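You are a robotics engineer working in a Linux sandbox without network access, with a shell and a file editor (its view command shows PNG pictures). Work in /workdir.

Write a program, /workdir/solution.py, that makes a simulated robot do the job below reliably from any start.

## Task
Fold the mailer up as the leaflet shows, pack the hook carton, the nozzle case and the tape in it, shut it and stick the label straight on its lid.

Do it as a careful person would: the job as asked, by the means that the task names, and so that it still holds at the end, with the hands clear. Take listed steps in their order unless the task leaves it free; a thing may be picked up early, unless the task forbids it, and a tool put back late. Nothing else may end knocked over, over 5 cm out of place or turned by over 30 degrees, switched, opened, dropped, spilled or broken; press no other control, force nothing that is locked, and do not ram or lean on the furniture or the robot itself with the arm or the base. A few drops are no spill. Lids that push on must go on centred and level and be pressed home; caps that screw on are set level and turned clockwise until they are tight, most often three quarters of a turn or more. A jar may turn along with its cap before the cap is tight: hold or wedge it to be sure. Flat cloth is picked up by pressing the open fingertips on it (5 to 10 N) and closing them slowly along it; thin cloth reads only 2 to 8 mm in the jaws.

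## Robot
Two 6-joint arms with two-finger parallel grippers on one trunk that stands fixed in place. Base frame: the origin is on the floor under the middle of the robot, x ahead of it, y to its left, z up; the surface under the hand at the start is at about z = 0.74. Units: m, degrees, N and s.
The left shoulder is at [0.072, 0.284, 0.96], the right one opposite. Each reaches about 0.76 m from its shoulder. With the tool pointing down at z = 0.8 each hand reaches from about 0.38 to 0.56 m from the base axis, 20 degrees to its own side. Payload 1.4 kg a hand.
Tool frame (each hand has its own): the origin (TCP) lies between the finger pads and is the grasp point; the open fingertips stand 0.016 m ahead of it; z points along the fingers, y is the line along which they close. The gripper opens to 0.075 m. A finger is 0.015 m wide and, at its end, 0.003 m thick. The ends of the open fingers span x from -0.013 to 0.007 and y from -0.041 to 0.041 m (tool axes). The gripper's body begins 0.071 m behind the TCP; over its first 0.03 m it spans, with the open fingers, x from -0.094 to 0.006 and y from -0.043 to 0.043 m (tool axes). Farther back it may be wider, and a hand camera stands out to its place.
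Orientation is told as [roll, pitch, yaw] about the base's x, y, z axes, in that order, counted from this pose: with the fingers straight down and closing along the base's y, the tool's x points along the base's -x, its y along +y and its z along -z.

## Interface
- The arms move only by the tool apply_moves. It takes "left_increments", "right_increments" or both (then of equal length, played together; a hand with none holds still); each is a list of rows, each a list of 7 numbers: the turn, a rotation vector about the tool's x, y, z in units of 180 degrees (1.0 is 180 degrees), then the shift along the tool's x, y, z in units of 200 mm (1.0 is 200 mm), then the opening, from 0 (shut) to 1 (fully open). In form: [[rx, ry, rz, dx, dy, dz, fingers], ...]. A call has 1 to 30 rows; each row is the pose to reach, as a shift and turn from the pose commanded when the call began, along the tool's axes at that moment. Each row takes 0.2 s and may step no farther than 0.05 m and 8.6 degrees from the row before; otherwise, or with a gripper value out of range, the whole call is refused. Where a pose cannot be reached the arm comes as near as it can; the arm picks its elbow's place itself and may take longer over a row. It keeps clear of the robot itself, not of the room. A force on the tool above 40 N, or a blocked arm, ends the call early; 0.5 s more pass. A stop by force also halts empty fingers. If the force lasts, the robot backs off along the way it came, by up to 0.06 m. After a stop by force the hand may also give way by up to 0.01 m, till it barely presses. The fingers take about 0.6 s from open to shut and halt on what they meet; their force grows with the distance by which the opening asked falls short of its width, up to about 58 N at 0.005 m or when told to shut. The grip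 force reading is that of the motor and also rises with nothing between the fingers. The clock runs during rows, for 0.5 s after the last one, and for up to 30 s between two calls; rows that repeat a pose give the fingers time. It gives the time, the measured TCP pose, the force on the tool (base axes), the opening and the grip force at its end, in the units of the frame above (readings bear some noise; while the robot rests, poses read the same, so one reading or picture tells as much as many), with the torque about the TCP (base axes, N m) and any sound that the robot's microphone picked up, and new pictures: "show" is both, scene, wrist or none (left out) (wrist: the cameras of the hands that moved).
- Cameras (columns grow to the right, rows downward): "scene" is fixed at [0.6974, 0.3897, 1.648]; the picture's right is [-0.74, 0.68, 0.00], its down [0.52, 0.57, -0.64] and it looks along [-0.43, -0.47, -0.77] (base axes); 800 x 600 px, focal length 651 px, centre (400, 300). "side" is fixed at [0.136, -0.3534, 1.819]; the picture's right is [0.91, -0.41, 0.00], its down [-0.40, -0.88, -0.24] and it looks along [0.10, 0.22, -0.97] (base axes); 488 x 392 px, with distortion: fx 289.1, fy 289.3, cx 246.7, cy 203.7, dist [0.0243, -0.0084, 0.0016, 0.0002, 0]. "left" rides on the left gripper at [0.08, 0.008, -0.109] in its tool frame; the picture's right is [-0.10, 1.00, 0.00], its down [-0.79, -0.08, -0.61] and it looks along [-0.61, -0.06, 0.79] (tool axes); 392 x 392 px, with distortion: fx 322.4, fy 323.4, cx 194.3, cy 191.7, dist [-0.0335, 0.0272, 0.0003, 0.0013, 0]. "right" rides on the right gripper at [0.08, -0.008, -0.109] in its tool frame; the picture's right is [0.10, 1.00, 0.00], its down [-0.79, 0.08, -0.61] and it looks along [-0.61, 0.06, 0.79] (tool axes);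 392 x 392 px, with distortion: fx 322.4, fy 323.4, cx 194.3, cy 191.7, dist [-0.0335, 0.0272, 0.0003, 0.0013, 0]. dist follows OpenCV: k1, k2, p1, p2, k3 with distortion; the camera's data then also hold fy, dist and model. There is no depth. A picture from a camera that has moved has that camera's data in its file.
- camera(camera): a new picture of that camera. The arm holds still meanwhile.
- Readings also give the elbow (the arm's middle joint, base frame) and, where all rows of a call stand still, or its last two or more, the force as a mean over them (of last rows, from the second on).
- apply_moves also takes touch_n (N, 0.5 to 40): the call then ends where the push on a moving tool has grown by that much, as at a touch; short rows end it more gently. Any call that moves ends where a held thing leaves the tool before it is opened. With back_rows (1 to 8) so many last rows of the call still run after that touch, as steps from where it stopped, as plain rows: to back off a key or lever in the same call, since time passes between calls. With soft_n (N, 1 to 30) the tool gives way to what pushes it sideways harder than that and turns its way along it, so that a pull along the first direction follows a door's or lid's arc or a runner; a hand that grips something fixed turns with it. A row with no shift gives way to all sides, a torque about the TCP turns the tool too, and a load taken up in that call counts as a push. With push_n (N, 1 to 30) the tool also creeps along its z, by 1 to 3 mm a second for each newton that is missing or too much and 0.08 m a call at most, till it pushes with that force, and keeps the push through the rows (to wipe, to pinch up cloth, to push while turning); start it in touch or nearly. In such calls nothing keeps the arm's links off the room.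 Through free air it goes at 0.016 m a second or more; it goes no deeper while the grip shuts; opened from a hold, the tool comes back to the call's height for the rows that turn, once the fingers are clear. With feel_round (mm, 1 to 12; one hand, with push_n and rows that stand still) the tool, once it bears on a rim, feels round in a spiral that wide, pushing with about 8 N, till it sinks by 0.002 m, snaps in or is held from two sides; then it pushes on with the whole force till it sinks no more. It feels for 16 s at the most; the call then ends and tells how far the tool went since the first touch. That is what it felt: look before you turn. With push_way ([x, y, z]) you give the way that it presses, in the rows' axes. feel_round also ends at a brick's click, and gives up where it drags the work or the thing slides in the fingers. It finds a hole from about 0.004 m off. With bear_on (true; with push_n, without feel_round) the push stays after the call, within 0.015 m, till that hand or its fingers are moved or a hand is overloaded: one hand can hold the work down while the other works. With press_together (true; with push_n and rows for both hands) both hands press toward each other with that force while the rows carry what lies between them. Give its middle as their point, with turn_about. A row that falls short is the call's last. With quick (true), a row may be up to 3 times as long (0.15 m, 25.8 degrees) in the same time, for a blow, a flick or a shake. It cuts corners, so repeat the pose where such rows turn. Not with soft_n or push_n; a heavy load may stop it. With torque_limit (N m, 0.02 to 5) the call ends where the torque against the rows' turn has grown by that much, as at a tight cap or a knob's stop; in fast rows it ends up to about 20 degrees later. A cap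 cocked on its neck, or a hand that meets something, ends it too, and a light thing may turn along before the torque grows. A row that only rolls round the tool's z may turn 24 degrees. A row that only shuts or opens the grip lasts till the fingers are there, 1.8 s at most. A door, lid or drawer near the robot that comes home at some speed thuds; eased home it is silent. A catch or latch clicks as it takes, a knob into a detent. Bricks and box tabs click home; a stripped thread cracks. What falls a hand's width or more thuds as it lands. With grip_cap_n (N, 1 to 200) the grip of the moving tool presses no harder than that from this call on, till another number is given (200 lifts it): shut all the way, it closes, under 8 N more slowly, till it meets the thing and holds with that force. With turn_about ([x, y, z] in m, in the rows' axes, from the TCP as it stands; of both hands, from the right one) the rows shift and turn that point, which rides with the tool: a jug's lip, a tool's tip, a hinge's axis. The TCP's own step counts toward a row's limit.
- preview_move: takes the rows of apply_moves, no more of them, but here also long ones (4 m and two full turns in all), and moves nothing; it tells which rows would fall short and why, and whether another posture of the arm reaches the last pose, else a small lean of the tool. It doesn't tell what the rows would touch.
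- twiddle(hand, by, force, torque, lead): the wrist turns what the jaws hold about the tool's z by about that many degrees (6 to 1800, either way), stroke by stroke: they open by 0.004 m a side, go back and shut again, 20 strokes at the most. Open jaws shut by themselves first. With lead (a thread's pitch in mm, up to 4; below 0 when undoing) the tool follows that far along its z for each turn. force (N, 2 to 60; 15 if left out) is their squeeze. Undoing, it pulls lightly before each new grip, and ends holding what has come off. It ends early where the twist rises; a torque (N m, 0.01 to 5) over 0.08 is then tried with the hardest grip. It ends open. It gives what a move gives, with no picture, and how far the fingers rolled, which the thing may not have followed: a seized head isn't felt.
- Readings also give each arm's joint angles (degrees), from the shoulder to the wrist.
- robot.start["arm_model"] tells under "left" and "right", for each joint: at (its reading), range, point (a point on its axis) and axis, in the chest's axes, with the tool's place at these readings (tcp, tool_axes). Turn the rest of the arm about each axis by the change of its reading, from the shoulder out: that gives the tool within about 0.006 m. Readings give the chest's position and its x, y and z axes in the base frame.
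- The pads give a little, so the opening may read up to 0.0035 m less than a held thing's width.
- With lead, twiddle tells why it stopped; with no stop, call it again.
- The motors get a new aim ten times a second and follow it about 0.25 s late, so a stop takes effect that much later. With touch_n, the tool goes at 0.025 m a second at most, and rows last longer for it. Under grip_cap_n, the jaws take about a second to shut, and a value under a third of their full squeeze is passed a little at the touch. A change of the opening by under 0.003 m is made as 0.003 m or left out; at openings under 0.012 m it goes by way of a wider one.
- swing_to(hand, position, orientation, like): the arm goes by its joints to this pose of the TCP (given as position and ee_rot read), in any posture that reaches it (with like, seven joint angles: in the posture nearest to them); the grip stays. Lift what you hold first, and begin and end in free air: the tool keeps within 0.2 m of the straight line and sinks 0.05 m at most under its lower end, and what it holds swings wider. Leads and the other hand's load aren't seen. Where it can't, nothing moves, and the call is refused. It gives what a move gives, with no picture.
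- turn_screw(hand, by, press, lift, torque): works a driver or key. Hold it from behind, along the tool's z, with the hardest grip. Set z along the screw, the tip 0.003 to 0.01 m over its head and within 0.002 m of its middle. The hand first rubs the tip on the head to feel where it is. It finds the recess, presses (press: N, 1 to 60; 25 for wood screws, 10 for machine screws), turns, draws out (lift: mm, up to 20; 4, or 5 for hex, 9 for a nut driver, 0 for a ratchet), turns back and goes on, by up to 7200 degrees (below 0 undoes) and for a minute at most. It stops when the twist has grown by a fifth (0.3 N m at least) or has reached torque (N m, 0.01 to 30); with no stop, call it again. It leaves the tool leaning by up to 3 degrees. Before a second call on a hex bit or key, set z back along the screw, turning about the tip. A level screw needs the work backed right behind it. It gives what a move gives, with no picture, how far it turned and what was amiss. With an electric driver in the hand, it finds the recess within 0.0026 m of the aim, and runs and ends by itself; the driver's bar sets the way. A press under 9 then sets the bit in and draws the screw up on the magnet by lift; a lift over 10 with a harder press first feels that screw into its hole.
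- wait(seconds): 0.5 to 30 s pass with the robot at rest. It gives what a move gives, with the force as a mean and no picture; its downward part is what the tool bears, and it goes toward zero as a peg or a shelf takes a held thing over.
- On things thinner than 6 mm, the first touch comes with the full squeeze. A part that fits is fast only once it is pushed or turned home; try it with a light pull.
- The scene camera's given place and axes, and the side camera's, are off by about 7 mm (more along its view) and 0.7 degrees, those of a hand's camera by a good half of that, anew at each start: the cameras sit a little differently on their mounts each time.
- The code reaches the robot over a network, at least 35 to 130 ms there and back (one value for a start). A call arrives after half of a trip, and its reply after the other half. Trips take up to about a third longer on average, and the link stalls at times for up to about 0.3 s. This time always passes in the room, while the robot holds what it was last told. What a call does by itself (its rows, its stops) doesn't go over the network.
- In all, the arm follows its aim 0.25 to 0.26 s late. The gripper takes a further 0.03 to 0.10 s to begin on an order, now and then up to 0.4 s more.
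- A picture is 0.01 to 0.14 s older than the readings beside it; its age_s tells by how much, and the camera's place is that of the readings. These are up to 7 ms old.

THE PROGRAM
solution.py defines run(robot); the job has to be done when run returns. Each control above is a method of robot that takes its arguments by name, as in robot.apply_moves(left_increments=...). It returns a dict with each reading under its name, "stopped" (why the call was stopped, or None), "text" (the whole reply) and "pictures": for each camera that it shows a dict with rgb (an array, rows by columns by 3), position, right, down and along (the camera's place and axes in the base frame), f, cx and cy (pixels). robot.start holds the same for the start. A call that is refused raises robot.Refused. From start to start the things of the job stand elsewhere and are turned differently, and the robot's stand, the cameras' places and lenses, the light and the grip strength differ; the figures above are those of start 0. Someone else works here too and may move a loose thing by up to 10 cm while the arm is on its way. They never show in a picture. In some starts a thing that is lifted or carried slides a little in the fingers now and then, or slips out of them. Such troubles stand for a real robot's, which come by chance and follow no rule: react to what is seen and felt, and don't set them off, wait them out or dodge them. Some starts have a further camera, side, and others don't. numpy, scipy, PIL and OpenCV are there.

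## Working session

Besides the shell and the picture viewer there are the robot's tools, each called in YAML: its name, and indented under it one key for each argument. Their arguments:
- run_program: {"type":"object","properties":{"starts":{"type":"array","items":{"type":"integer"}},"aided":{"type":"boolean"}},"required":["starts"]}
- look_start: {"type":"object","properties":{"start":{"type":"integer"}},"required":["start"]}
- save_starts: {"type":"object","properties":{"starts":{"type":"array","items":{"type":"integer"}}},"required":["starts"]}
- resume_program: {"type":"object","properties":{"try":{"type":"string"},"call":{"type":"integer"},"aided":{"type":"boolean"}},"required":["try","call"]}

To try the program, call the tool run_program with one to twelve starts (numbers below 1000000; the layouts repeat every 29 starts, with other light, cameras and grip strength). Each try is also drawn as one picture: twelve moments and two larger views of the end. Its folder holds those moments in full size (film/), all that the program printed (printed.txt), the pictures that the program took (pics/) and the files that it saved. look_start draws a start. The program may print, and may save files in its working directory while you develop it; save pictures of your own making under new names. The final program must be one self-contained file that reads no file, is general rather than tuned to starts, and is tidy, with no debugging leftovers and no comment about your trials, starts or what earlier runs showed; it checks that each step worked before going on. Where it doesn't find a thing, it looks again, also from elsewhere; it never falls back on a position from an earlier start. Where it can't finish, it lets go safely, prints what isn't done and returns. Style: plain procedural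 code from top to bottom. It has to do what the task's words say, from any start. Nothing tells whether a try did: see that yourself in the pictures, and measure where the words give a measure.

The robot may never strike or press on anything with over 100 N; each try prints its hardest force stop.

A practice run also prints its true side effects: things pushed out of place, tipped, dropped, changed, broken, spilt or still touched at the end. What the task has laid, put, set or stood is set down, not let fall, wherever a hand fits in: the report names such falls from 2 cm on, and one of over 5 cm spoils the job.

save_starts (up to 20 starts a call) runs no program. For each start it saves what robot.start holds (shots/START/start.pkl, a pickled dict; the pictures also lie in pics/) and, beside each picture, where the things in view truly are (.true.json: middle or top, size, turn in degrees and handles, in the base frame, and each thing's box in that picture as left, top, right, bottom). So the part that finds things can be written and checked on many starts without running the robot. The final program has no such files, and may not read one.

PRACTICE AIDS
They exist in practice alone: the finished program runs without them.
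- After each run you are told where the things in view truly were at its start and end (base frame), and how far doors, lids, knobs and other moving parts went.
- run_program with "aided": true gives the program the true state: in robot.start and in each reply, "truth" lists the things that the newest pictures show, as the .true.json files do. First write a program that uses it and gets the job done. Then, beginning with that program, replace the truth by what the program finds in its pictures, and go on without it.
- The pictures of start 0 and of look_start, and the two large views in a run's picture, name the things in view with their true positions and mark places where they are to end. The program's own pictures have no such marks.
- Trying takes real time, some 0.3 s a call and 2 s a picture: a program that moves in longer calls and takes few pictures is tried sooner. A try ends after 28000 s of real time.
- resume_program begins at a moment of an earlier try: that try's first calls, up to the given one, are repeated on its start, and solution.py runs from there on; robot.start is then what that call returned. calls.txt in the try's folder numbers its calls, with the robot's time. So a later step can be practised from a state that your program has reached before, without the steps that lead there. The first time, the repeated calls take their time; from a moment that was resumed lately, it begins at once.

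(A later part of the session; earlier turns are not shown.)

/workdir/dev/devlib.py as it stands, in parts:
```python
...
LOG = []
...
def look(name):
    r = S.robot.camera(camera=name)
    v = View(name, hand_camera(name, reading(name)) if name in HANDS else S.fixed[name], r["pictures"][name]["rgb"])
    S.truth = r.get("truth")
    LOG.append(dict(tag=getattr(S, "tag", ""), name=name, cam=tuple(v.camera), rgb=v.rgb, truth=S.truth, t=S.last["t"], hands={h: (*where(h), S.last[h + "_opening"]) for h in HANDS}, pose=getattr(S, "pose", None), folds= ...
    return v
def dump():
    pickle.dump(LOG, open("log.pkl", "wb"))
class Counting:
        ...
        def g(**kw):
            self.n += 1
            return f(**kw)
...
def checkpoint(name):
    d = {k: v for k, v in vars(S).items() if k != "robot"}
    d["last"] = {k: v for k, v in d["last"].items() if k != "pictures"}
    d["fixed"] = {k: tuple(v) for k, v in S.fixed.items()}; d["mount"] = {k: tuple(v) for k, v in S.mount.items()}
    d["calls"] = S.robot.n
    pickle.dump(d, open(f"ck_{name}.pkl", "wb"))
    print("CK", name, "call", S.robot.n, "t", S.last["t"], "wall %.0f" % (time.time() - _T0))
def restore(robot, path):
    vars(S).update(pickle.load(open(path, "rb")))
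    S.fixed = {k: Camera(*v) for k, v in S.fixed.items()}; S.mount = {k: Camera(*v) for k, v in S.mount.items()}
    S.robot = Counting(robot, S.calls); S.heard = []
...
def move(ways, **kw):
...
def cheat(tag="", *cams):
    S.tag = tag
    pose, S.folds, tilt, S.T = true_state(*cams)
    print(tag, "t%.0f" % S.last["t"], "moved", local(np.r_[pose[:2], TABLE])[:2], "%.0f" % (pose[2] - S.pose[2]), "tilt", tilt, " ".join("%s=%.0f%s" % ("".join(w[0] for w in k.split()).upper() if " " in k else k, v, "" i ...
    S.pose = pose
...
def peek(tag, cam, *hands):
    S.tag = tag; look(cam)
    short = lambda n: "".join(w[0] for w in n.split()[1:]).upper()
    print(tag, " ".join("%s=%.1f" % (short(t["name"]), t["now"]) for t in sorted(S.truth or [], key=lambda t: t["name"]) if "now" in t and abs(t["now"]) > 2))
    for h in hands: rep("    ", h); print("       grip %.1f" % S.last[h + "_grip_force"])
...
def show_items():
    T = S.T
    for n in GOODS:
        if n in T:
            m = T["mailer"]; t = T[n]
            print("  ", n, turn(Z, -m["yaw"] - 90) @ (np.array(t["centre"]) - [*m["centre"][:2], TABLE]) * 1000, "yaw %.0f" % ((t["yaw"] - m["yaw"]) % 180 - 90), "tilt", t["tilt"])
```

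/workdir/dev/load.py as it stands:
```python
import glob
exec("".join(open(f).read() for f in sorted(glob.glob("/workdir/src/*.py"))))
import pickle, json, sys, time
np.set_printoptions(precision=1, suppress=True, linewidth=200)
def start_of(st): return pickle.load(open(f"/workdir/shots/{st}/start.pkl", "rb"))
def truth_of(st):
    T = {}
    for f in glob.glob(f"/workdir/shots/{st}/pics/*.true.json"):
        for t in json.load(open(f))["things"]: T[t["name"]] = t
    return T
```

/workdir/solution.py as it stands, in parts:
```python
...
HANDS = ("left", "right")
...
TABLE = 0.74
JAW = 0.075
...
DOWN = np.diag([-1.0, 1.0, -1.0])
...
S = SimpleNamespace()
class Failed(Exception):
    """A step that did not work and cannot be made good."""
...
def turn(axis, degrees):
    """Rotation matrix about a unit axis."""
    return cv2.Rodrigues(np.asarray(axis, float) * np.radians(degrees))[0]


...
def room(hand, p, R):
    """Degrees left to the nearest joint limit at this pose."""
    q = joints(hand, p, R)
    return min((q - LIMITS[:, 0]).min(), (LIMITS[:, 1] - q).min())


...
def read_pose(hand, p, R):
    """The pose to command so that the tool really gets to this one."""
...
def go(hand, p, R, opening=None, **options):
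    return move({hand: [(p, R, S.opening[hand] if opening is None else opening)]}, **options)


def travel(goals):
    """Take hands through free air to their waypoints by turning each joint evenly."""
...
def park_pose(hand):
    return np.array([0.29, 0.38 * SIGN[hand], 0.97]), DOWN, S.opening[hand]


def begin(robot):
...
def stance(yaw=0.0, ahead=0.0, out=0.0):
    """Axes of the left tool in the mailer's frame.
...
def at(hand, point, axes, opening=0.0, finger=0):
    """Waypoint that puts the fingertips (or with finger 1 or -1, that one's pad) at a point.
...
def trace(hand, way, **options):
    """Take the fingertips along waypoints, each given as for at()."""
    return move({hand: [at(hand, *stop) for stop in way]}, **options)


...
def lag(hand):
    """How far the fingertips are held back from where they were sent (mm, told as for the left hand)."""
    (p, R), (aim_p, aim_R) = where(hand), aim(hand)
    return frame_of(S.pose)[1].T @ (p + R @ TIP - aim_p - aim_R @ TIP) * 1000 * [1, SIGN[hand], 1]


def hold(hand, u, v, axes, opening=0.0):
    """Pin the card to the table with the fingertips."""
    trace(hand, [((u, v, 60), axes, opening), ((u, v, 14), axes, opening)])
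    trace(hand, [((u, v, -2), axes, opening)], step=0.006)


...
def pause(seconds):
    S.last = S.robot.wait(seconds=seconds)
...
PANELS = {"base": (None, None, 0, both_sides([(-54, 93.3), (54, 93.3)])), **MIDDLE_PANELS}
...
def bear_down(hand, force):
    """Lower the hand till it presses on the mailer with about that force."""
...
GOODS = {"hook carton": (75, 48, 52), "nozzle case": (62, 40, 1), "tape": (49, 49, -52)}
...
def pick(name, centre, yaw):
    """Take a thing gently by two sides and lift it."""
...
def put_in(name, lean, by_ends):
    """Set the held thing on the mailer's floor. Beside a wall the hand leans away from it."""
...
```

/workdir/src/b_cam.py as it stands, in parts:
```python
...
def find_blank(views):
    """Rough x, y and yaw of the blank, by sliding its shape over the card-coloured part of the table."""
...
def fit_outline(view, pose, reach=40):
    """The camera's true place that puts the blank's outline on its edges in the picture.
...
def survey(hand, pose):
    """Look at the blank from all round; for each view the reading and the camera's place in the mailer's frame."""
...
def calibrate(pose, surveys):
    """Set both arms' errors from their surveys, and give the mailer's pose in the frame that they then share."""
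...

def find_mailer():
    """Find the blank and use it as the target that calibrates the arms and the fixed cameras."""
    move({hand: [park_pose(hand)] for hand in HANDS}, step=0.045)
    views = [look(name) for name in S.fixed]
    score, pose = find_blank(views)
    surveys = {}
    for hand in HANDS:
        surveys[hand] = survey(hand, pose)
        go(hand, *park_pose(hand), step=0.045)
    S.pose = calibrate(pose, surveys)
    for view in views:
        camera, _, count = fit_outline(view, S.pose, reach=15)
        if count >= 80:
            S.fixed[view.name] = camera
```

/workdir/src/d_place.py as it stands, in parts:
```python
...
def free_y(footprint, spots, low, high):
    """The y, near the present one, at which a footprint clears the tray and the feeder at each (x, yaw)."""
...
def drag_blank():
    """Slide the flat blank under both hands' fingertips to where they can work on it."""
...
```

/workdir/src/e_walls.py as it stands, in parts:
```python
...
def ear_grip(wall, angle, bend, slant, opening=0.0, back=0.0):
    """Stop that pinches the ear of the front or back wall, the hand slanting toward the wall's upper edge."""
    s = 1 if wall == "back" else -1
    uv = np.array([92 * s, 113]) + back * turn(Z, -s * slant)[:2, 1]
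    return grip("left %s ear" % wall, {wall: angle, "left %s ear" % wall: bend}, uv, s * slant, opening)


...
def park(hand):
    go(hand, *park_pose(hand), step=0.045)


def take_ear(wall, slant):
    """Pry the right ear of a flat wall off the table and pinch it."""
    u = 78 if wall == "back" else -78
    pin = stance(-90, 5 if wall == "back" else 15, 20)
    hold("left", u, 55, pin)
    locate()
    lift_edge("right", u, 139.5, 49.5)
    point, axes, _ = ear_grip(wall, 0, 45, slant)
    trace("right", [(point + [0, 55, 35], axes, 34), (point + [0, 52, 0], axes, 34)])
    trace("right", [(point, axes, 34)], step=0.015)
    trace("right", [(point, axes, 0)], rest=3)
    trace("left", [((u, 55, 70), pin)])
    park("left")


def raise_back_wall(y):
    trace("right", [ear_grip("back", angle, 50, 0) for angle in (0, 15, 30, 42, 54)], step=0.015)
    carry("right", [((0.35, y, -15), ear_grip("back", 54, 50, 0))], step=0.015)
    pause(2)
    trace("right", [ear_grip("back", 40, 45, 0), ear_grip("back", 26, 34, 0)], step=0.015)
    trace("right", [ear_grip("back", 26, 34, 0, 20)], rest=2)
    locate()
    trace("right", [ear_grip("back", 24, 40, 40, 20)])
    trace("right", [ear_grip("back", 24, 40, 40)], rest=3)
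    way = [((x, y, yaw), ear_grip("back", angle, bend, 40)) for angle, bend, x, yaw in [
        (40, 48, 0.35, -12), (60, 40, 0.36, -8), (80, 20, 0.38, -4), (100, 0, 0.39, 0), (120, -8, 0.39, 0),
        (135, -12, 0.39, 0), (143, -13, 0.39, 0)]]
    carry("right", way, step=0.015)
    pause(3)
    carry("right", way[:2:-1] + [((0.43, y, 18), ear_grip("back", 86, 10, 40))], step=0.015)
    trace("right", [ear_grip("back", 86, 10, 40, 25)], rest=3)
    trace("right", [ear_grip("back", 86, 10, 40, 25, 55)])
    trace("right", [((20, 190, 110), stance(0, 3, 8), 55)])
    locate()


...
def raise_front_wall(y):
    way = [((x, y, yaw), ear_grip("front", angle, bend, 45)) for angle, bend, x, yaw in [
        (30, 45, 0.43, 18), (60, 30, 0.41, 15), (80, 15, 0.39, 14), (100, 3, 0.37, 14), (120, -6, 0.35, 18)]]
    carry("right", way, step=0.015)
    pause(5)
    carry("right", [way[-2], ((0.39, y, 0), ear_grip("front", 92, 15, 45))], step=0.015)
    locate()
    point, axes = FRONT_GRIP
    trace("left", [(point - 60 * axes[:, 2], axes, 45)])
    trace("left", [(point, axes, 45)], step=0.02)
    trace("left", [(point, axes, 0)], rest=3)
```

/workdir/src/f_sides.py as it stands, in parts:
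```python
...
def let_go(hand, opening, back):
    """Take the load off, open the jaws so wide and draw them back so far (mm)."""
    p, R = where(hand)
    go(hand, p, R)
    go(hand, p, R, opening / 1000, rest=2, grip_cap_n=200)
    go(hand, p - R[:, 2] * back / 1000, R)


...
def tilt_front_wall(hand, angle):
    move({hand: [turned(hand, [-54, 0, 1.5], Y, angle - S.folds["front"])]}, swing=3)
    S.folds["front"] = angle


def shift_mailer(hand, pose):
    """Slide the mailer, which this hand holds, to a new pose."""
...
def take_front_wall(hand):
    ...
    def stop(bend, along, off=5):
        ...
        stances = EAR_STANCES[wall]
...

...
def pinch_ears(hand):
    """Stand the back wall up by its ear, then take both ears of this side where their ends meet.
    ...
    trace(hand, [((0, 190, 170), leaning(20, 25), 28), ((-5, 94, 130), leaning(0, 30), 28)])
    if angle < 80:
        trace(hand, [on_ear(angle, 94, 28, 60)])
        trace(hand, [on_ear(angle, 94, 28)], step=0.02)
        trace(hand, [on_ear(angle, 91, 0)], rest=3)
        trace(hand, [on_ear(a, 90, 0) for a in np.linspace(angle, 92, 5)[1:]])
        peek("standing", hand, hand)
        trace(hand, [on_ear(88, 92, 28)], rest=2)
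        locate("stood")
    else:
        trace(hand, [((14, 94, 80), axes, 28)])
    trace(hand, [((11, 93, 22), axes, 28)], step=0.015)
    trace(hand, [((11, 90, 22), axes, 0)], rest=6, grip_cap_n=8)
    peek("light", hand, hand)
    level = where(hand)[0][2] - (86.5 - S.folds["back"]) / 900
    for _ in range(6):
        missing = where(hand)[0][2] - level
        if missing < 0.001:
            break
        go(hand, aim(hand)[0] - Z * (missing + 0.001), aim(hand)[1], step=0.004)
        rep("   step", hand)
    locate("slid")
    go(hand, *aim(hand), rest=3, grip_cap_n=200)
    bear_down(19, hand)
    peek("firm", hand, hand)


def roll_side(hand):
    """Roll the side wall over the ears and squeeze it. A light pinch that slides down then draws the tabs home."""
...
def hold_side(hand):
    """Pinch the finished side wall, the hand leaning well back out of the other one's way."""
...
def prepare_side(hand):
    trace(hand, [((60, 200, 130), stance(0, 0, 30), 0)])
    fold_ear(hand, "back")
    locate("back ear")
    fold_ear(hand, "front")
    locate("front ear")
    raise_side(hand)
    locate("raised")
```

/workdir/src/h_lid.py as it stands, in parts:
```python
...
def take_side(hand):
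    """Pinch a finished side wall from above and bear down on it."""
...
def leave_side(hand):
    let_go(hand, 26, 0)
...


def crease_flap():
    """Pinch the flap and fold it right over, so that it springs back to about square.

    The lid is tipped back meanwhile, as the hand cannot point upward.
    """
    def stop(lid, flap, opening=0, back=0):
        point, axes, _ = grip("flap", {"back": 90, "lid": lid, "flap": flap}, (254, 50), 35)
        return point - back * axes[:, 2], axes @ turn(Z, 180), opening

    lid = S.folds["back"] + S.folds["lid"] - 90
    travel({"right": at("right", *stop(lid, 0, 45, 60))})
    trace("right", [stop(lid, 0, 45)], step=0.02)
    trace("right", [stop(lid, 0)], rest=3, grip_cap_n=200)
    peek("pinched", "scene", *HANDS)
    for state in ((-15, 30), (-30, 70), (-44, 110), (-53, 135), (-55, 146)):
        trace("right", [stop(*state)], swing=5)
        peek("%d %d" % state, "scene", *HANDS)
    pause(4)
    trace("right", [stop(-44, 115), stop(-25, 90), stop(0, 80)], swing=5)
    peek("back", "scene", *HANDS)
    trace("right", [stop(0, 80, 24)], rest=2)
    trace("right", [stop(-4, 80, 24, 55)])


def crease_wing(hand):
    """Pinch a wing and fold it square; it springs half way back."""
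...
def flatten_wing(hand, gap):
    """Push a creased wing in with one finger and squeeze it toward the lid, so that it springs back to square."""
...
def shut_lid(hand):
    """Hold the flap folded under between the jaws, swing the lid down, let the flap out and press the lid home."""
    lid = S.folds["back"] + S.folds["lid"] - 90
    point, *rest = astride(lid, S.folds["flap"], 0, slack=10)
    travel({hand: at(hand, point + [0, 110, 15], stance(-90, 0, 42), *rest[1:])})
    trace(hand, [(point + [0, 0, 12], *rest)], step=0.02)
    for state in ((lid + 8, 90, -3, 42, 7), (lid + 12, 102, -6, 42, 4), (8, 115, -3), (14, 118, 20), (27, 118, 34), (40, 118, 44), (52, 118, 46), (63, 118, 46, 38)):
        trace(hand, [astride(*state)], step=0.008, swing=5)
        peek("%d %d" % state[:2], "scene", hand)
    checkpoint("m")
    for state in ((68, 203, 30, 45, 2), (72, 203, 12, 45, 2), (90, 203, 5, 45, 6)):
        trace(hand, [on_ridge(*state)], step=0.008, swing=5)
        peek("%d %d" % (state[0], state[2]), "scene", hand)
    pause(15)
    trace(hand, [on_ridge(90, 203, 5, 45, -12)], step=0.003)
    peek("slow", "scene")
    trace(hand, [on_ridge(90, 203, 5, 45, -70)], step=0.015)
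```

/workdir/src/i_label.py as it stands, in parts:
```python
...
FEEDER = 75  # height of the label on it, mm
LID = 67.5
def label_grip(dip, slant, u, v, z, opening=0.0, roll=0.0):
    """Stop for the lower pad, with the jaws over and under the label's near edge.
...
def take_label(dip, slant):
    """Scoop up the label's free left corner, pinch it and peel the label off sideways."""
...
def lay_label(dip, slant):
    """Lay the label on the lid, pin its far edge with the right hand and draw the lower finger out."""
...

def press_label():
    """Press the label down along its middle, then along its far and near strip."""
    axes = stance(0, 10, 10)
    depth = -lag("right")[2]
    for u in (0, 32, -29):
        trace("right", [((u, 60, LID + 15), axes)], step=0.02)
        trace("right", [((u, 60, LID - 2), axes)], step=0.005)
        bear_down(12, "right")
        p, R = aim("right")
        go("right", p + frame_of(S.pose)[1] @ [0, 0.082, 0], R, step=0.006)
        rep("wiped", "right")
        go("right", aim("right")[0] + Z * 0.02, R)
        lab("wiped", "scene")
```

```bash
cd /workdir && python3 - <<'E'
import re
def sub(f,a,b,c=1):
    s=open(f).read(); assert a in s,(f,a); open(f,'w').write(s.replace(a,b,c))
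f="src/e_walls.py"
sub(f,'''    hold("left", u, 55, pin)
    locate()
''','''    hold("left", u, 55, pin)
    locate("right")
''')
sub(f,'''    trace("right", [ear_grip("back", 26, 34, 0, 20)], rest=2)
    locate()
''','''    trace("right", [ear_grip("back", 26, 34, 0, 20)], rest=2)
    locate("left")
    park("left")
''')
sub(f,'((0.43, y, 18), ear_grip("back", 86, 10, 40))','((0.435, y, 14 + 70 * y), ear_grip("back", 86, 10, 40))')
sub(f,'''55)])
    locate()


FRONT_GRIP = np.array([-54.0, 55, 48]), stance(-90, 0, 22)
''','''55)])
    locate("left", "right")
''')
sub(f,'''(30, 45, 0.43, 18), (60, 30, 0.41, 15), (80, 15, 0.39, 14), (100, 3, 0.37, 14), (120, -6, 0.35, 18)]]''','''(30, 45, 0.43, 14), (60, 30, 0.41, 14), (80, 15, 0.39, 14), (100, 3, 0.37, 14), (120, -6, 0.35, 18)]]''')
sub(f,'''way = [((x, y, yaw), ear_grip("front", angle, bend, 45))''','''way = [((x, y, yaw + 50 * y), ear_grip("front", angle, bend, 45))''')
s=open(f).read(); s=s[:s.index('''    locate()
    point, axes = FRONT_GRIP''')]+'''    locate("left")
    take_front_wall("left")
    let_go("right", 25, 55)
    trace("right", [((-60, 190, 130), stance(0, 3, 25), 25)])
'''
open(f,"w").write("\n\n"+s)
f="src/f_sides.py"
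sub(f,'locate("stood")','locate()'); sub(f,'locate("slid")','locate()')
sub(f,'locate("back ear")','locate(hand)'); sub(f,'locate("front ear")','locate(hand)'); sub(f,'locate("raised")','locate(hand)')
sub(f,'''    trace(hand, [((60, 200, 130), stance(0, 0, 30), 0)])
    fold_ear''','''    locate(hand)
    fold_ear''')
s=open(f).read(); s=re.sub(r'\n *peek\("(over|open|half|rolled|squeezed|light|firm|standing)".*','',s); open(f,"w").write(s)
f="src/h_lid.py"
s=open(f).read(); s=re.sub(r'\n *peek\("(pinched|back|square|in|slow)".*','',s); s=re.sub(r'\n *checkpoint.*','',s)
s=s.replace('''    for state in ((-15, 30), (-30, 70), (-44, 110), (-53, 135), (-55, 146)):
        trace("right", [stop(*state)], swing=5)
        peek("%d %d" % state, "scene", *HANDS)
''','''    trace("right", [stop(-15, 30), stop(-30, 70), stop(-44, 110), stop(-53, 135), stop(-54, 140)], swing=5)
    peek("peak", "scene", *HANDS)
''').replace("pause(15)","pause(2)")
open(f,"w").write("\n\n"+s)
f="src/i_label.py"
s=open(f).read(); s=s[:s.index("def press_label")]+'''def press_label():
    """Dab the label down all over, from its far edge to its near one; wiping would drag the box along."""
    axes, depth = stance(0, 10, 10), LID - lag("right")[2]
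    way = [((32, 40, LID + 12), axes)]
    for u, columns in ((32, 1), (0, -1), (-30, 1)):
        for v in (60, 40, 20, 0, -20)[::columns]:
            way += [((u, v, z), axes) for z in (LID + 8, depth, depth, depth, LID + 8)]
    trace("right", way, step=0.02)
    trace("right", [((-40, 60, LID + 70), axes)])


def choose_scoop():
    """Dip and slant at which the left hand reaches the label with its wrist clear of the robot's platform."""
    def fits(dip, slant):
        for u, z, roll in ((-62, -8, 0), (-30, 10, 0), (-30, 80, 24)):
            p, R, _ = at("left", *label_grip(dip, slant, u, 40, FEEDER + z, 30, roll))
            body = p + np.array([[-0.044, 0, -0.09], [-0.044, 0, -0.16], [-0.044, 0, -0.2]]) @ R.T
            clear = np.linalg.norm(np.maximum(np.abs(body - [0, 0, 0.82]) - [0.15, 0.432, 0.03], 0), axis=1).min()
            if room("left", *read_pose("left", p, R)) < 3 or clear < 0.07:
                return False
        return True

    for dip in (35, 45, 30, 55, 65):
        for slant in (20, 25, 30, 15, 10):
            if fits(dip, slant):
                return dip, slant
    raise Failed("the label is out of reach")
'''
open(f,"w").write("\n\n"+s)
f="src/b_cam.py"
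s=open(f).read(); s=s[:s.index("def find_mailer")]+'''def find_mailer():
    """Find the blank and use it as the target that calibrates the arms and the fixed cameras."""
    move({hand: [park_pose(hand)] for hand in HANDS}, step=0.045)
    views = [look(name) for name in S.fixed]
    score, S.pose = find_blank(views)
    find_obstacles(views)
    drag_blank()
    views = [look(name) for name in S.fixed]
    score, pose = find_blank(views)
    print("after drag", (pose - S.pose) * [1000, 1000, 1], score)
    surveys = {}
    for hand in HANDS:
        surveys[hand] = survey(hand, pose)
        print("sightings", len(surveys[hand][0]))
        go(hand, *park_pose(hand), step=0.045)
    S.pose = calibrate(pose, surveys)
    for view in views:
        camera, _, count = fit_outline(view, S.pose, reach=15)
        print(view.name, "count", count)
        if count >= 80:
            S.fixed[view.name] = camera


'''
open(f,"w").write(s)
open("src/z_run.py","w").write('''

# ---------------------------------------------------------------- the job

def raise_walls():
    take_ear("back", 0)
    y = free_y("walls", [(0.35, -15), (0.435, 14), (0.35, 18)], -0.12, 0.09)
    raise_back_wall(y)
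    take_ear("front", 45)
    raise_front_wall(y)


def prepare_sides():
    tilt_front_wall("left", 82)
    shift_mailer("left", (0.39, free_y("right side", [(0.39, 0)], -0.09, 0.12), 0))
    bear_down(19, "left")
    prepare_side("right")
    shift_mailer("left", (0.39, free_y("left side", [(0.39, 0)], -0.15, 0.06), 0))
    locate("right")
    take_front_wall("right")
    let_go("left", 45, 70)
    bear_down(19, "right")
    prepare_side("left")


def lock_sides():
    tilt_front_wall("right", 90)
    locate("left")
    pinch_ears("left")
    let_go("right", 45, 70)
    locate("right")
    if not roll_side("right"):
        raise Failed("the right wall does not lock")
    hold_side("right")
    let_go("left", 28, 80)
    locate("left")
    if not roll_side("left"):
        raise Failed("the left wall does not lock")
    for hand in HANDS:
        let_go(hand, 30, 80)
    locate(*HANDS)
    move({hand: [park_pose(hand)] for hand in HANDS})


def pack():
    for name in GOODS:
        centre, yaw = find_thing(name)
        lean, by_ends = pick(name, centre, yaw)
        put_in(name, lean, by_ends)
        locate("right")
        show_items()
    park("right")


def crease_lid():
    take_side("left")
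    shift_mailer("left", (0.45, free_y("box", [(0.45, 0)], -0.09, 0.02), 0))
    bear_down(25, "left")
    locate("right")
    crease_flap()
    shift_mailer("left", (0.41, free_y("wings", [(0.41, 0)], -0.06, 0.05), 0))
    bear_down(20, "left")
    locate("right")
    crease_wing("right")
    locate("right")
    flatten_wing("right", 12)
    locate("right")
    take_side("right")
    leave_side("left")
    shift_mailer("right", (0.41, free_y("wings", [(0.41, 0)], -0.15, 0.05), 0))
    bear_down(20, "right")
    locate("left")
    crease_wing("left")
    locate("left")
    flatten_wing("left", 14)
    locate("left")


def close():
    shift_mailer("right", (0.422, np.clip(S.pose[1], -0.1, -0.03), 0))
    leave_side("right")
    locate(*HANDS)
    travel({"left": park_pose("left")})
    shut_lid("right")
    locate(*HANDS)


def label():
    box, S.pose = S.pose, find_label()
    dip, slant = choose_scoop()
    print("scoop", dip, slant)
    take_label(dip, slant)
    S.pose = box
    lay_label(30, slant)
    press_label()
    lab("end", "right", "scene")
    park("right")
''')
E
cat >> dev/devlib.py <<'E'

# ---- chain helpers
import sys
def watch_pose(hand):
    return at(hand, (-30, 165, 140), stance(-60, 5, 22), 75)
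def locate(*hands):
    f = sys._getframe(1); tag = "%s:%d" % (f.f_code.co_name, f.f_lineno - f.f_code.co_firstlineno)
    if hands: travel({h: watch_pose(h) for h in hands})
    cheat(tag, *S.fixed, *HANDS)
def find_obstacles(views):
    T = dict(S.T0)
    for e in LOG: T.update({t["name"]: t for t in e["truth"] or []})
    S.T0 = T
    rect = lambda c, yaw, a, b: np.asarray(c[:2]) + np.array([[a, b], [-a, b], [-a, -b], [a, -b]]) @ turn(Z, yaw)[:2, :2].T
    t, l = T["order tray"], T["label"]
    S.obstacles = [rect(t["centre"], t["yaw"], 0.065, 0.13), rect(np.array(l["centre"]) + turn(Z, l["yaw"] + 90) @ [0.0255, 0, 0], l["yaw"] + 90, 0.071, 0.06)]
def gauged(t):
    m = S.anchor; g = S.gauge
    return np.r_[m[:2] + g[:2], 0] + turn(Z, g[2]) @ (np.array(t["centre"]) - np.r_[m[:2], 0]), t["yaw"] + g[2]
def newest(name):
    return ([t for e in LOG for t in e["truth"] or [] if t["name"] == name] or [S.T0[name]])[-1]
def find_thing(name):
    S.tag = "find " + name
    c, _ = gauged(newest(name)); hd = np.degrees(np.arctan2(c[1] + 0.3, c[0] - 0.06)); R = turn(Z, hd) @ stance(0, 20)
    travel({"right": (c + Z * 0.11 - 0.06 * turn(Z, hd)[:, 0], R, JAW)})
    for n in (*S.fixed, "right"): look(n)
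    return gauged(newest(name))
def find_label():
    S.tag = "find label"
    c, _ = gauged(newest("label"))
    travel({"left": (c + Z * 0.11 - 0.03 * X, DOWN if c[0] > 0.36 else stance(-90, 0, 0), JAW), "right": park_pose("right")})
    for n in (*S.fixed, "left"): look(n)
    c, yaw = gauged(newest("label"))
    return np.array([c[0], c[1], yaw + 90])
def lab(tag, *cams):
    S.tag = tag; T = {}
    for c in cams:
        look(c); T.update({t["name"]: t for t in S.truth or []})
    t = T.get("label"); f = T.get("mailer lid"); S.T = T
    if t and f and np.hypot(*(np.array(t["centre"]) - f["pivot"])[:2]) < 0.12:
        a = np.array(f["axis"]) * np.sign(f["axis"][1]); yw = np.degrees(np.arctan2(-a[0], a[1]))
        d = turn(Z, -yw) @ (np.array(t["centre"]) - f["pivot"]) * 1000 + [52.25, 0, 0]
        print(tag, "label off", d, "yaw %.0f" % (t["yaw"] + 90 - yw), "tilt", t["tilt"], "z", (np.array(t["foot_top_z"]) - TABLE) * 1000, "lid", f["now"], "box", f["pivot"][:2])
    else: print(tag, t and (t["centre"], t["yaw"], t["tilt"], t["foot_top_z"]), T.get("label feeder", {}).get("centre"))
def first(robot):
    begin(Counting(robot)); S.T0 = {t["name"]: t for t in robot.start["truth"]}
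    S.folds = {k: 0.0 for k in list(PANELS)[1:]}
    find_mailer()
    cheat("start"); S.anchor = S.pose - S.gauge; print("gauge", S.gauge * [1000, 1000, 1], "pose", S.pose * [1000, 1000, 1])
STAGES = [raise_walls, prepare_sides, lock_sides, pack, crease_lid, close, label]
def chain(robot, begin_at=0, stop_at=99, ck=None):
    try:
        if ck: restore(robot, ck)
        else: first(robot); checkpoint("0")
        for i, stage in list(enumerate(STAGES))[begin_at:stop_at]:
            stage(); checkpoint(str(i + 1))
    except Failed as e: print("FAILED", e)
    finally: dump()
E
cat > dev/e4.py <<'E'
def run(robot):
    chain(robot)
E
./mk.sh dev/e4.py; python3 -m pyflakes solution.py 2>/dev/null | head
```

```text
(no output)
```

run_program:
  starts: [1,12,16]
  aided: true

```text
start 1: the program ran to its end; ended at 261 s after 189 calls; force stops 1, the hardest at 48 N; side effects: order box front is still touched; picture: runs/114_start1/film.png
truly, at the start (base frame, m): mailer middle [0.438, -0.13, 0.741], turned -101.0 degrees; hook carton middle [0.455, -0.489, 0.752], turned 142.0 degrees; mailer inside top [0.441, -0.13, 0.743], turned -101.0 degrees; nozzle case middle [0.508, -0.429, 0.752], turned 132.0 degrees; tape middle [0.562, -0.37, 0.752], turned -42.0 degrees; label middle [0.423, 0.315, 0.815], turned -117.0 degrees; mailer left front ear middle [0.377, -0.001, 0.741], turned to -0.0 degrees (shut 90.0, open 0.0); mailer front wall middle [0.353, -0.113, 0.741], turned to 0.0 degrees (shut 90.0, open 0.0); mailer left outer wall middle [0.462, -0.006, 0.741], turned to -0.0 degrees (shut 90.0, open 0.0); mailer left wall top middle [0.469, 0.029, 0.741], turned to 0.0 degrees (shut 90.0, open 0.0); mailer left inner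 wall middle [0.476, 0.064, 0.741], turned to 0.0 degrees (shut 90.0, open 0.0); mailer right front ear middle [0.332, -0.224, 0.741], turned to -0.0 degrees (shut 90.0, open 0.0); mailer left back ear middle [0.543, -0.035, 0.741], turned to 0.0 degrees (shut 90.0, open 0.0); mailer back wall middle [0.523, -0.147, 0.741], turned to -0.0 degrees (shut 90.0, open 0.0); mailer right outer wall middle [0.413, -0.253, 0.741], turned to -0.0 degrees (shut 90.0, open 0.0); label feeder middle [0.456, 0.298, 0.777], turned -117.0 degrees
truly, at the end (base frame, m): mailer middle [0.398, -0.109, 0.741], turned -90.0 degrees; hook carton middle [0.455, -0.489, 0.752], turned 142.0 degrees; mailer inside top [0.402, -0.109, 0.743], turned -90.0 degrees; nozzle case middle [0.508, -0.429, 0.752], turned 132.0 degrees; tape middle [0.562, -0.37, 0.752], turned -42.0 degrees; label middle [0.423, 0.315, 0.815], turned -117.0 degrees; mailer right front ear middle [0.361, -0.203, 0.777], turned to 80.6 degrees (shut 90.0, open 0.0); mailer front wall middle [0.337, -0.109, 0.773], turned to 78.0 degrees (shut 90.0, open 0.0); mailer left front ear middle [0.337, 0.005, 0.772], turned to 1.2 degrees (shut 90.0, open 0.0); mailer right outer wall middle [0.398, -0.227, 0.763], turned to 41.1 degrees (shut 90.0, open 0.0); mailer right wall top middle [0.398, -0.254, 0.787], turned to 5.0 degrees (shut 90.0, open 0.0); mailer right back ear middle [0.445, -0.205, 0.78], turned to 75.3 degrees (shut 90.0, open 0.0); mailer right inner wall middle [0.398, -0.278, 0.813], turned to 1.2 degrees (shut 90.0, open 0.0); mailer left outer wall middle [0.397, 0.017, 0.742], turned to 0.0 degrees (shut 90.0, open 0.0); mailer left wall top middle [0.397, 0.053, 0.742], turned to 0.9 degrees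 (shut 90.0, open 0.0); mailer back wall middle [0.466, -0.109, 0.771], turned to 64.1 degrees (shut 90.0, open 0.0)
truly, parts that move: mailer left front ear turns from 90 (shut) to 0 (open) degrees: -0 at the start, -0 to 1.3 on the way, 1.2 at the end; mailer front wall turns from 90 (shut) to 0 (open) degrees: 0 at the start, 0 to 114.2 on the way, 78 at the end; mailer left outer wall turns from 90 (shut) to 0 (open) degrees: -0 at the start, -0 to 0.6 on the way, 0 at the end; mailer left wall top turns from 90 (shut) to 0 (open) degrees: 0 at the start, 0 to 1.2 on the way, 0.9 at the end; mailer left inner wall turns from 90 (shut) to 0 (open) degrees: 0 at the start, 0 to 0 on the way, 0 at the end; mailer right front ear turns from 90 (shut) to 0 (open) degrees: -0 at the start, -0 to 140.3 on the way, 80.6 at the end; mailer left back ear turns from 90 (shut) to 0 (open) degrees: 0 at the start, 0 to 0.7 on the way, 0.7 at the end; mailer back wall turns from 90 (shut) to 0 (open) degrees: -0 at the start, -0.1 to 139.8 on the way, 64.1 at the end
down l tip [  0.9 119.8   3.9] lag [ 0.9 -0.2  3.4] rot [ 0.1 -0.1  0.2] F [ 1.8 -0.7  6.8] op 0.0 
down r tip [  -0.5 -121.4    1.9] lag [-0.5 -1.4  3.4] rot [-0.2  0.4 -0.1] F [-3.6 -1.3 11.4] op 0.0 
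dragged l tip [ 12.7 114.9   4.3] lag [12.7 -5.1  3.9] rot [-0.9 -2.4 -0.6] F [ 3.9 -2.6  0.6] op 0.0 
dragged r tip [  16.4 -125.1    1.9] lag [16.4 -5.1  3.4] rot [-1.3 -3.2  0.1] F [ 2.3 -1.6  6.1] op 0.0 
dragged l tip [ 12.6 113.    4.1] lag [12.6 -7.   3.6] rot [-1.5 -2.5 -0.3] F [ 3.8 -3.5  0.9] op 0.0 
dragged r tip [  15.7 -124.7    1.9] lag [15.7 -4.7  3.4] rot [-1.3 -3.5  0.2] F [ 4.1 -1.   4.9] op 0.0 
after drag [40. -5. -8.] 2.283878988810609
sightings 7
sightings 7
scene count 234
side count 270
start t61 moved [0. 0.] 0 tilt 0 
gauge [ 3.  -1.  -0.4] pose [ 399.  -110.    -4.4]
CK 0 call 50 t 61.3 wall 89
take_ear:5 t71 moved [ 0.1 -1. ] 0 tilt 0 
raise_back_wall:6 t102 moved [3.9 1. ] -0 tilt 0 back=24 RBE=28
raise_back_wall:19 t131 moved [ 4.6 13.3] -2 tilt 0 back=76 RBE=28? RW=-16
take_ear:5 t136 moved [0. 0.] 0 tilt 0 back=76 RBE=28? RW=-16
raise_front_wall:6 t170 moved [-11.   6.] 6 tilt 1 front=92 back=74 RFE=10 RBE=3 RW=-16?
CK 1 call 125 t 181.2 wall 352
prepare_side:1 t190 moved [ 4. -5.] -0 tilt 0 front=81 back=73 RFE=10 RBE=3? RW=-16
prepare_side:3 t210 moved [ 1. -1.] 1 tilt 0 front=80 back=64 RFE=10 RBE=3? RW=-16?
prepare_side:5 t227 moved [3. 1.] 1 tilt 0 front=80 back=64 RFE=81 RBE=3? RW=-16?
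edge r tip [  -0.4 -185.3   53.6] lag [ -0.4 -11.3  -4.8] rot [-3.6  0.1  0.3] F [-1.2 -4.2  0.4] op 55.3 
prepare_side:7 t245 moved [-0. -1.] 0 tilt 0 front=80 back=64? RFE=81 RBE=3? RW=-16? RO=43 RT=5
prepare_sides:6 t250 moved [10.  5.] -0 tilt 0 front=78 back=64? RFE=81 RBE=3? RW=-16? RO=41 RT=5
STOP stopped in row 1 (right hand): the force on the tool passed its limit 
SHORT stopped in row 1 (right hand): the force on the tool passed its limit at 48 N (the readings are from after the stop); the commanded pose is now the measured one []

start 12: the program ran to its end; ended at 7 s after 4 calls; force stops 0; side effects: none; picture: runs/114_start12/film.png
truly, at the start (base frame, m): mailer middle [0.263, -0.085, 0.741], turned -113.0 degrees; hook carton middle [0.274, -0.362, 0.752], turned -14.0 degrees; mailer inside top [0.267, -0.086, 0.743], turned -113.0 degrees; nozzle case middle [0.249, -0.438, 0.752], turned -24.0 degrees; tape middle [0.223, -0.513, 0.752], turned 162.0 degrees; label middle [0.334, 0.3, 0.815], turned -65.0 degrees; mailer left outer wall middle [0.313, 0.031, 0.741], turned to -0.0 degrees (shut 90.0, open 0.0); mailer front wall middle [0.184, -0.05, 0.741], turned to 0.0 degrees (shut 90.0, open 0.0); mailer left front ear middle [0.23, 0.054, 0.741], turned to -0.0 degrees (shut 90.0, open 0.0); mailer back wall middle [0.343, -0.119, 0.741], turned to -0.0 degrees (shut 90.0, open 0.0); mailer left wall top middle [0.328, 0.064, 0.741], turned to 0.0 degrees (shut 90.0, open 0.0); mailer left back ear middle [0.386, -0.014, 0.741], turned to 0.0 degrees (shut 90.0, open 0.0); mailer left inner wall middle [0.342, 0.096, 0.741], turned to 0.0 degrees (shut 90.0, open 0.0); mailer right outer wall middle [0.213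, -0.2, 0.741], turned to -0.0 degrees (shut 90.0, open 0.0); mailer right front ear middle [0.14, -0.155, 0.741], turned to -0.0 degrees (shut 90.0, open 0.0); mailer right back ear middle [0.296, -0.223, 0.741], turned to 0.0 degrees (shut 90.0, open 0.0)
truly, at the end (base frame, m): mailer middle [0.263, -0.085, 0.741], turned -113.0 degrees; hook carton middle [0.274, -0.362, 0.752], turned -14.0 degrees; mailer inside top [0.267, -0.086, 0.743], turned -113.0 degrees; nozzle case middle [0.249, -0.438, 0.752], turned -24.0 degrees; tape middle [0.223, -0.513, 0.752], turned 162.0 degrees; label middle [0.334, 0.3, 0.815], turned -65.0 degrees; mailer left outer wall middle [0.313, 0.031, 0.741], turned to -0.0 degrees (shut 90.0, open 0.0); mailer left wall top middle [0.328, 0.064, 0.741], turned to 0.0 degrees (shut 90.0, open 0.0); mailer right outer wall middle [0.213, -0.2, 0.741], turned to -0.0 degrees (shut 90.0, open 0.0); mailer right wall top middle [0.199, -0.233, 0.741], turned to 0.0 degrees (shut 90.0, open 0.0); mailer left inner wall middle [0.342, 0.096, 0.741], turned to 0.0 degrees (shut 90.0, open 0.0); mailer right inner wall middle [0.185, -0.265, 0.741], turned to 0.0 degrees (shut 90.0, open 0.0); mailer left front ear middle [0.23, 0.054, 0.741], turned to -0.0 degrees (shut 90.0, open 0.0); mailer right back ear middle [0.296, -0.223, 0.741], turned to 0.0 degrees (shut 90.0, open 0.0); mailer left back ear middle [0.386, -0.014, 0.741], turned to 0.0 degrees (shut 90.0, open 0.0); mailer right front ear middle [0.14, -0.155, 0.741], turned to -0.0 degrees (shut 90.0, open 0.0)
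truly, parts that move: mailer left outer wall turns from 90 (shut) to 0 (open) degrees: -0 at the start, -0 to -0 on the way, -0 at the end; mailer front wall turns from 90 (shut) to 0 (open) degrees: 0 at the start, 0 to 0 on the way, 0 at the end; mailer left front ear turns from 90 (shut) to 0 (open) degrees: -0 at the start, -0 to -0 on the way, -0 at the end; mailer back wall turns from 90 (shut) to 0 (open) degrees: -0 at the start, -0 to -0 on the way, -0 at the end; mailer left wall top turns from 90 (shut) to 0 (open) degrees: 0 at the start, 0 to 0 on the way, 0 at the end; mailer left back ear turns from 90 (shut) to 0 (open) degrees: 0 at the start, 0 to 0 on the way, 0 at the end; mailer left inner wall turns from 90 (shut) to 0 (open) degrees: 0 at the start, 0 to 0 on the way, 0 at the end; mailer right outer wall turns from 90 (shut) to 0 (open) degrees: -0 at the start, -0 to -0 on the way, -0 at the end
STOP out of reach
SHORT out of reach ["right hand out of reach, approached as far as the arm can: row 16 (row 16: the arm would meet the robot's body; short by 0.016 m and 5.0 degrees)"]

start 16: the program ran to its end; ended at 254 s after 194 calls; force stops 1, the hardest at 47 N; side effects: order box front is still touched; picture: runs/114_start16/film.png
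truly, at the start (base frame, m): mailer middle [0.472, 0.001, 0.741], turned -95.0 degrees; hook carton middle [0.502, -0.283, 0.752], turned 1.0 degrees; mailer inside top [0.476, 0.0, 0.743], turned -95.0 degrees; nozzle case middle [0.498, -0.363, 0.752], turned -9.0 degrees; tape middle [0.494, -0.443, 0.752], turned 177.0 degrees; label middle [0.538, 0.352, 0.815], turned -83.0 degrees; order tray middle [0.498, -0.363, 0.746], turned -3.0 degrees; label feeder middle [0.575, 0.356, 0.777], turned -83.0 degrees; mailer left inner wall middle [0.488, 0.197, 0.741], turned to 0.0 degrees (shut 90.0, open 0.0); mailer left front ear middle [0.397, 0.121, 0.741], turned to -0.0 degrees (shut 90.0, open 0.0); mailer left wall top middle [0.485, 0.162, 0.741], turned to 0.0 degrees (shut 90.0, open 0.0); mailer left outer wall middle [0.483, 0.126, 0.741], turned to -0.0 degrees (shut 90.0, open 0.0)
truly, at the end (base frame, m): mailer middle [0.4, -0.036, 0.741], turned -90.0 degrees; hook carton middle [0.502, -0.283, 0.752], turned 1.0 degrees; mailer inside top [0.404, -0.036, 0.743], turned -90.0 degrees; nozzle case middle [0.498, -0.363, 0.752], turned -9.0 degrees; tape middle [0.494, -0.443, 0.752], turned 177.0 degrees; label middle [0.538, 0.352, 0.815], turned -83.0 degrees; mailer right front ear middle [0.363, -0.131, 0.777], turned to 79.2 degrees (shut 90.0, open 0.0); mailer front wall middle [0.339, -0.037, 0.773], turned to 78.4 degrees (shut 90.0, open 0.0); mailer left front ear middle [0.339, 0.077, 0.772], turned to 1.2 degrees (shut 90.0, open 0.0); mailer right outer wall middle [0.4, -0.154, 0.763], turned to 40.9 degrees (shut 90.0, open 0.0); mailer right wall top middle [0.4, -0.181, 0.787], turned to 6.6 degrees (shut 90.0, open 0.0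); mailer right back ear middle [0.447, -0.131, 0.78], turned to 76.9 degrees (shut 90.0, open 0.0); mailer right inner wall middle [0.4, -0.204, 0.814], turned to 2.5 degrees (shut 90.0, open 0.0); mailer left outer wall middle [0.399, 0.09, 0.742], turned to 0.1 degrees (shut 90.0, open 0.0); mailer left wall top middle [0.399, 0.126, 0.742], turned to 0.9 degrees (shut 90.0, open 0.0); mailer back wall middle [0.468, -0.036, 0.771], turned to 63.0 degrees (shut 90.0, open 0.0)
truly, parts that move: mailer left inner wall turns from 90 (shut) to 0 (open) degrees: 0 at the start, 0 to 0 on the way, -0 at the end; mailer left front ear turns from 90 (shut) to 0 (open) degrees: -0 at the start, -0 to 1.2 on the way, 1.2 at the end; mailer left wall top turns from 90 (shut) to 0 (open) degrees: 0 at the start, 0 to 1.2 on the way, 0.9 at the end; mailer left outer wall turns from 90 (shut) to 0 (open) degrees: -0 at the start, -0 to 0.7 on the way, 0.1 at the end; mailer right inner wall turns from 90 (shut) to 0 (open) degrees: 0 at the start, -0.1 to 12.5 on the way, 2.5 at the end; mailer right wall top turns from 90 (shut) to 0 (open) degrees: 0 at the start, 0 to 19.5 on the way, 6.6 at the end; mailer right front ear turns from 90 (shut) to 0 (open) degrees: -0 at the start, -0 to 138.1 on the way, 79.2 at the end; mailer right outer wall turns from 90 (shut) to 0 (open) degrees: -0 at the start, -0.8 to 91.2 on the way, 40.9 at the end
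down l tip [ -0.2 120.4   5.7] lag [-0.2  0.4  2.7] rot [ 0.  -0.   0.2] F [-0.1 -0.4  2.6] op 0.0 
down r tip [  -0.8 -120.4    4.6] lag [-0.8 -0.4  3.2] rot [-0.3  0.2  0.1] F [-2.6 -1.5  6.9] op 0.0 
dragged l tip [ 12.6 116.8   6. ] lag [12.6 -3.2  3. ] rot [-0.7 -2.7 -0.8] F [ 4.8 -0.8  1.8] op 0.0 
dragged r tip [  15.1 -120.3    5.5] lag [15.1 -0.3  4.1] rot [-0.4 -3.2  0.1] F [3.8 0.3 4. ] op 0.0 
dragged l tip [  9.1 117.    5.6] lag [ 9.1 -3.   3.2] rot [-0.5 -2.3 -0.8] F [ 3.1 -0.4  2.6] op 0.0 
dragged r tip [  14.5 -119.1    6.2] lag [14.5  0.9  3.6] rot [-0.1 -3.5  0.1] F [3.9 0.2 2.3] op 0.0 
dragged l tip [ 12.4 115.6   5.5] lag [12.4 -4.4  3.1] rot [-0.7 -2.9 -0.7] F [ 4.2 -1.3  2.9] op 0.0 
dragged r tip [  14.7 -119.7    6.2] lag [14.7  0.3  3.6] rot [-0.3 -3.3  0.3] F [4.5 0.1 2.1] op 0.0 
dragged l tip [ 13.1 114.6   6.1] lag [13.1 -5.4  3.6] rot [-0.9 -2.9 -0.4] F [ 3.4 -2.2  0.1] op 0.0 
dragged r tip [  14.5 -119.2    6.5] lag [14.5  0.8  3.9] rot [-0.3 -3.3  0.1] F [4.9 1.  3.2] op 0.0 
after drag [35. -5. -6.] 2.13083918974783
sightings 7
sightings 6
scene count 258
side count 184
start t62 moved [0. 0.] 0 tilt 0 
gauge [-1.6  2.2  0.5] pose [365.4  37.2  -2.5]
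CK 0 call 54 t 62.0 wall 101
take_ear:5 t72 moved [0. 0.] 0 tilt 0 
raise_back_wall:6 t102 moved [3.4 4.3] -0 tilt 0 back=20 RBE=28
raise_back_wall:19 t129 moved [ 5.3 16.4] -1 tilt 0 back=75 RBE=28? RW=-16
take_ear:5 t134 moved [0. 0.] -1 tilt 0 back=76 RBE=28? RW=-16
raise_front_wall:6 t166 moved [-9.6  9.2] 9 tilt 3 front=88 back=69 RFE=7 RBE=3 RW=-16?
CK 1 call 129 t 176.9 wall 354
prepare_side:1 t186 moved [ 4.4 -5.8] 1 tilt 0 front=81 back=72 RFE=10 RBE=3? RW=-16
prepare_side:3 t205 moved [ 1. -0.] 0 tilt 0 front=81 back=62 RFE=10 RBE=3? RW=-16?
prepare_side:5 t222 moved [ 2. -0.] 1 tilt 0 front=80 back=62 RFE=79 RBE=3? RW=-16?
edge r tip [  -1.9 -186.8   54. ] lag [ -1.9 -12.8  -4.4] rot [-3.5  0.1  0.1] F [-4.2 -4.3  0.1] op 55.4 
prepare_side:7 t239 moved [-0. -1.] 0 tilt 0 front=80 back=62 RFE=79 RBE=3? RW=-16? RO=42 RT=7 RI=3
prepare_sides:6 t244 moved [5.4 5.2] 1 tilt 0 front=78 back=63 RFE=79 RBE=3? RW=-16? RO=41 RT=7 RI=3
STOP stopped in row 1 (right hand): the force on the tool passed its limit 
SHORT stopped in row 1 (right hand): the force on the tool passed its limit at 47 N (the readings are from after the stop); the commanded pose is now the measured one []
```

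```bash
cd /workdir; tail -8 runs/114_start1/calls.txt | cut -c1-220; python3 dev/show.py 114_start1 | cut -c1-1500; ls -la runs/114_start1/log.pkl runs/114_start16/log.pkl runs/114_start12/log.pkl
```

```text
182 253.3 s apply_moves
183 255.1 s apply_moves
184 255.9 s apply_moves
185 257.5 s apply_moves
186 258.5 s apply_moves
187 259.5 s apply_moves
188 260.4 s apply_moves
189 261.3 s apply_moves
[(0, '', 'scene'), (1, '', 'side'), (2, '', 'scene'), (3, '', 'side'), (4, '', 'left'), (5, '', 'left'), (6, '', 'left'), (7, '', 'left'), (8, '', 'left'), (9, '', 'left'), (10, '', 'left'), (11, '', 'right'), (12, '', 'right'), (13, '', 'right'), (14, '', 'right'), (15, '', 'right'), (16, '', 'right'), (17, '', 'right'), (18, '', 'right'), (19, 'start', 'scene'), (20, 'start', 'side'), (21, 'take_ear:5', 'scene'), (22, 'take_ear:5', 'side'), (23, 'take_ear:5', 'left'), (24, 'take_ear:5', 'right'), (25, 'raise_back_wall:6', 'scene'), (26, 'raise_back_wall:6', 'side'), (27, 'raise_back_wall:6', 'left'), (28, 'raise_back_wall:6', 'right'), (29, 'raise_back_wall:19', 'scene'), (30, 'raise_back_wall:19', 'side'), (31, 'raise_back_wall:19', 'left'), (32, 'raise_back_wall:19', 'right'), (33, 'take_ear:5', 'scene'), (34, 'take_ear:5', 'side'), (35, 'take_ear:5', 'left'), (36, 'take_ear:5', 'right'), (37, 'raise_front_wall:6', 'scene'), (38, 'raise_front_wall:6', 'side'), (39, 'raise_front_wall:6', 'left'), (40, 'raise_front_wall:6', 'right'), (41, 'prepare_side:1', 'scene'), (42, 'prepare_side:1', 'side'), (43, 'prepare_side:1', 'left'), (44, 'prepare_side:1', 'right'), (45, 'prepare_side:3', 'scene'), (46, 'prepare_side:3', 'side'), (47, 'prepare_side:3', 'left'), (48, 'prepare_side:3', 'right'), (49, 'prepare_side:5', 'scene'), (50, 'prepare_side:5', 'side'), (51, 'prepare_side:5',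 'left'), (52, 'prepare_side:5', 'right'), (53, 'prepare_side:7', 'scene'), (54, 'prepare_side:7', 's
-rw-r--r-- 1 agent agent 42077705 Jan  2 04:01 runs/114_start1/log.pkl
-rw-r--r-- 1 agent agent  2021534 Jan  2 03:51 runs/114_start12/log.pkl
-rw-r--r-- 1 agent agent 42541908 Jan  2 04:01 runs/114_start16/log.pkl
```

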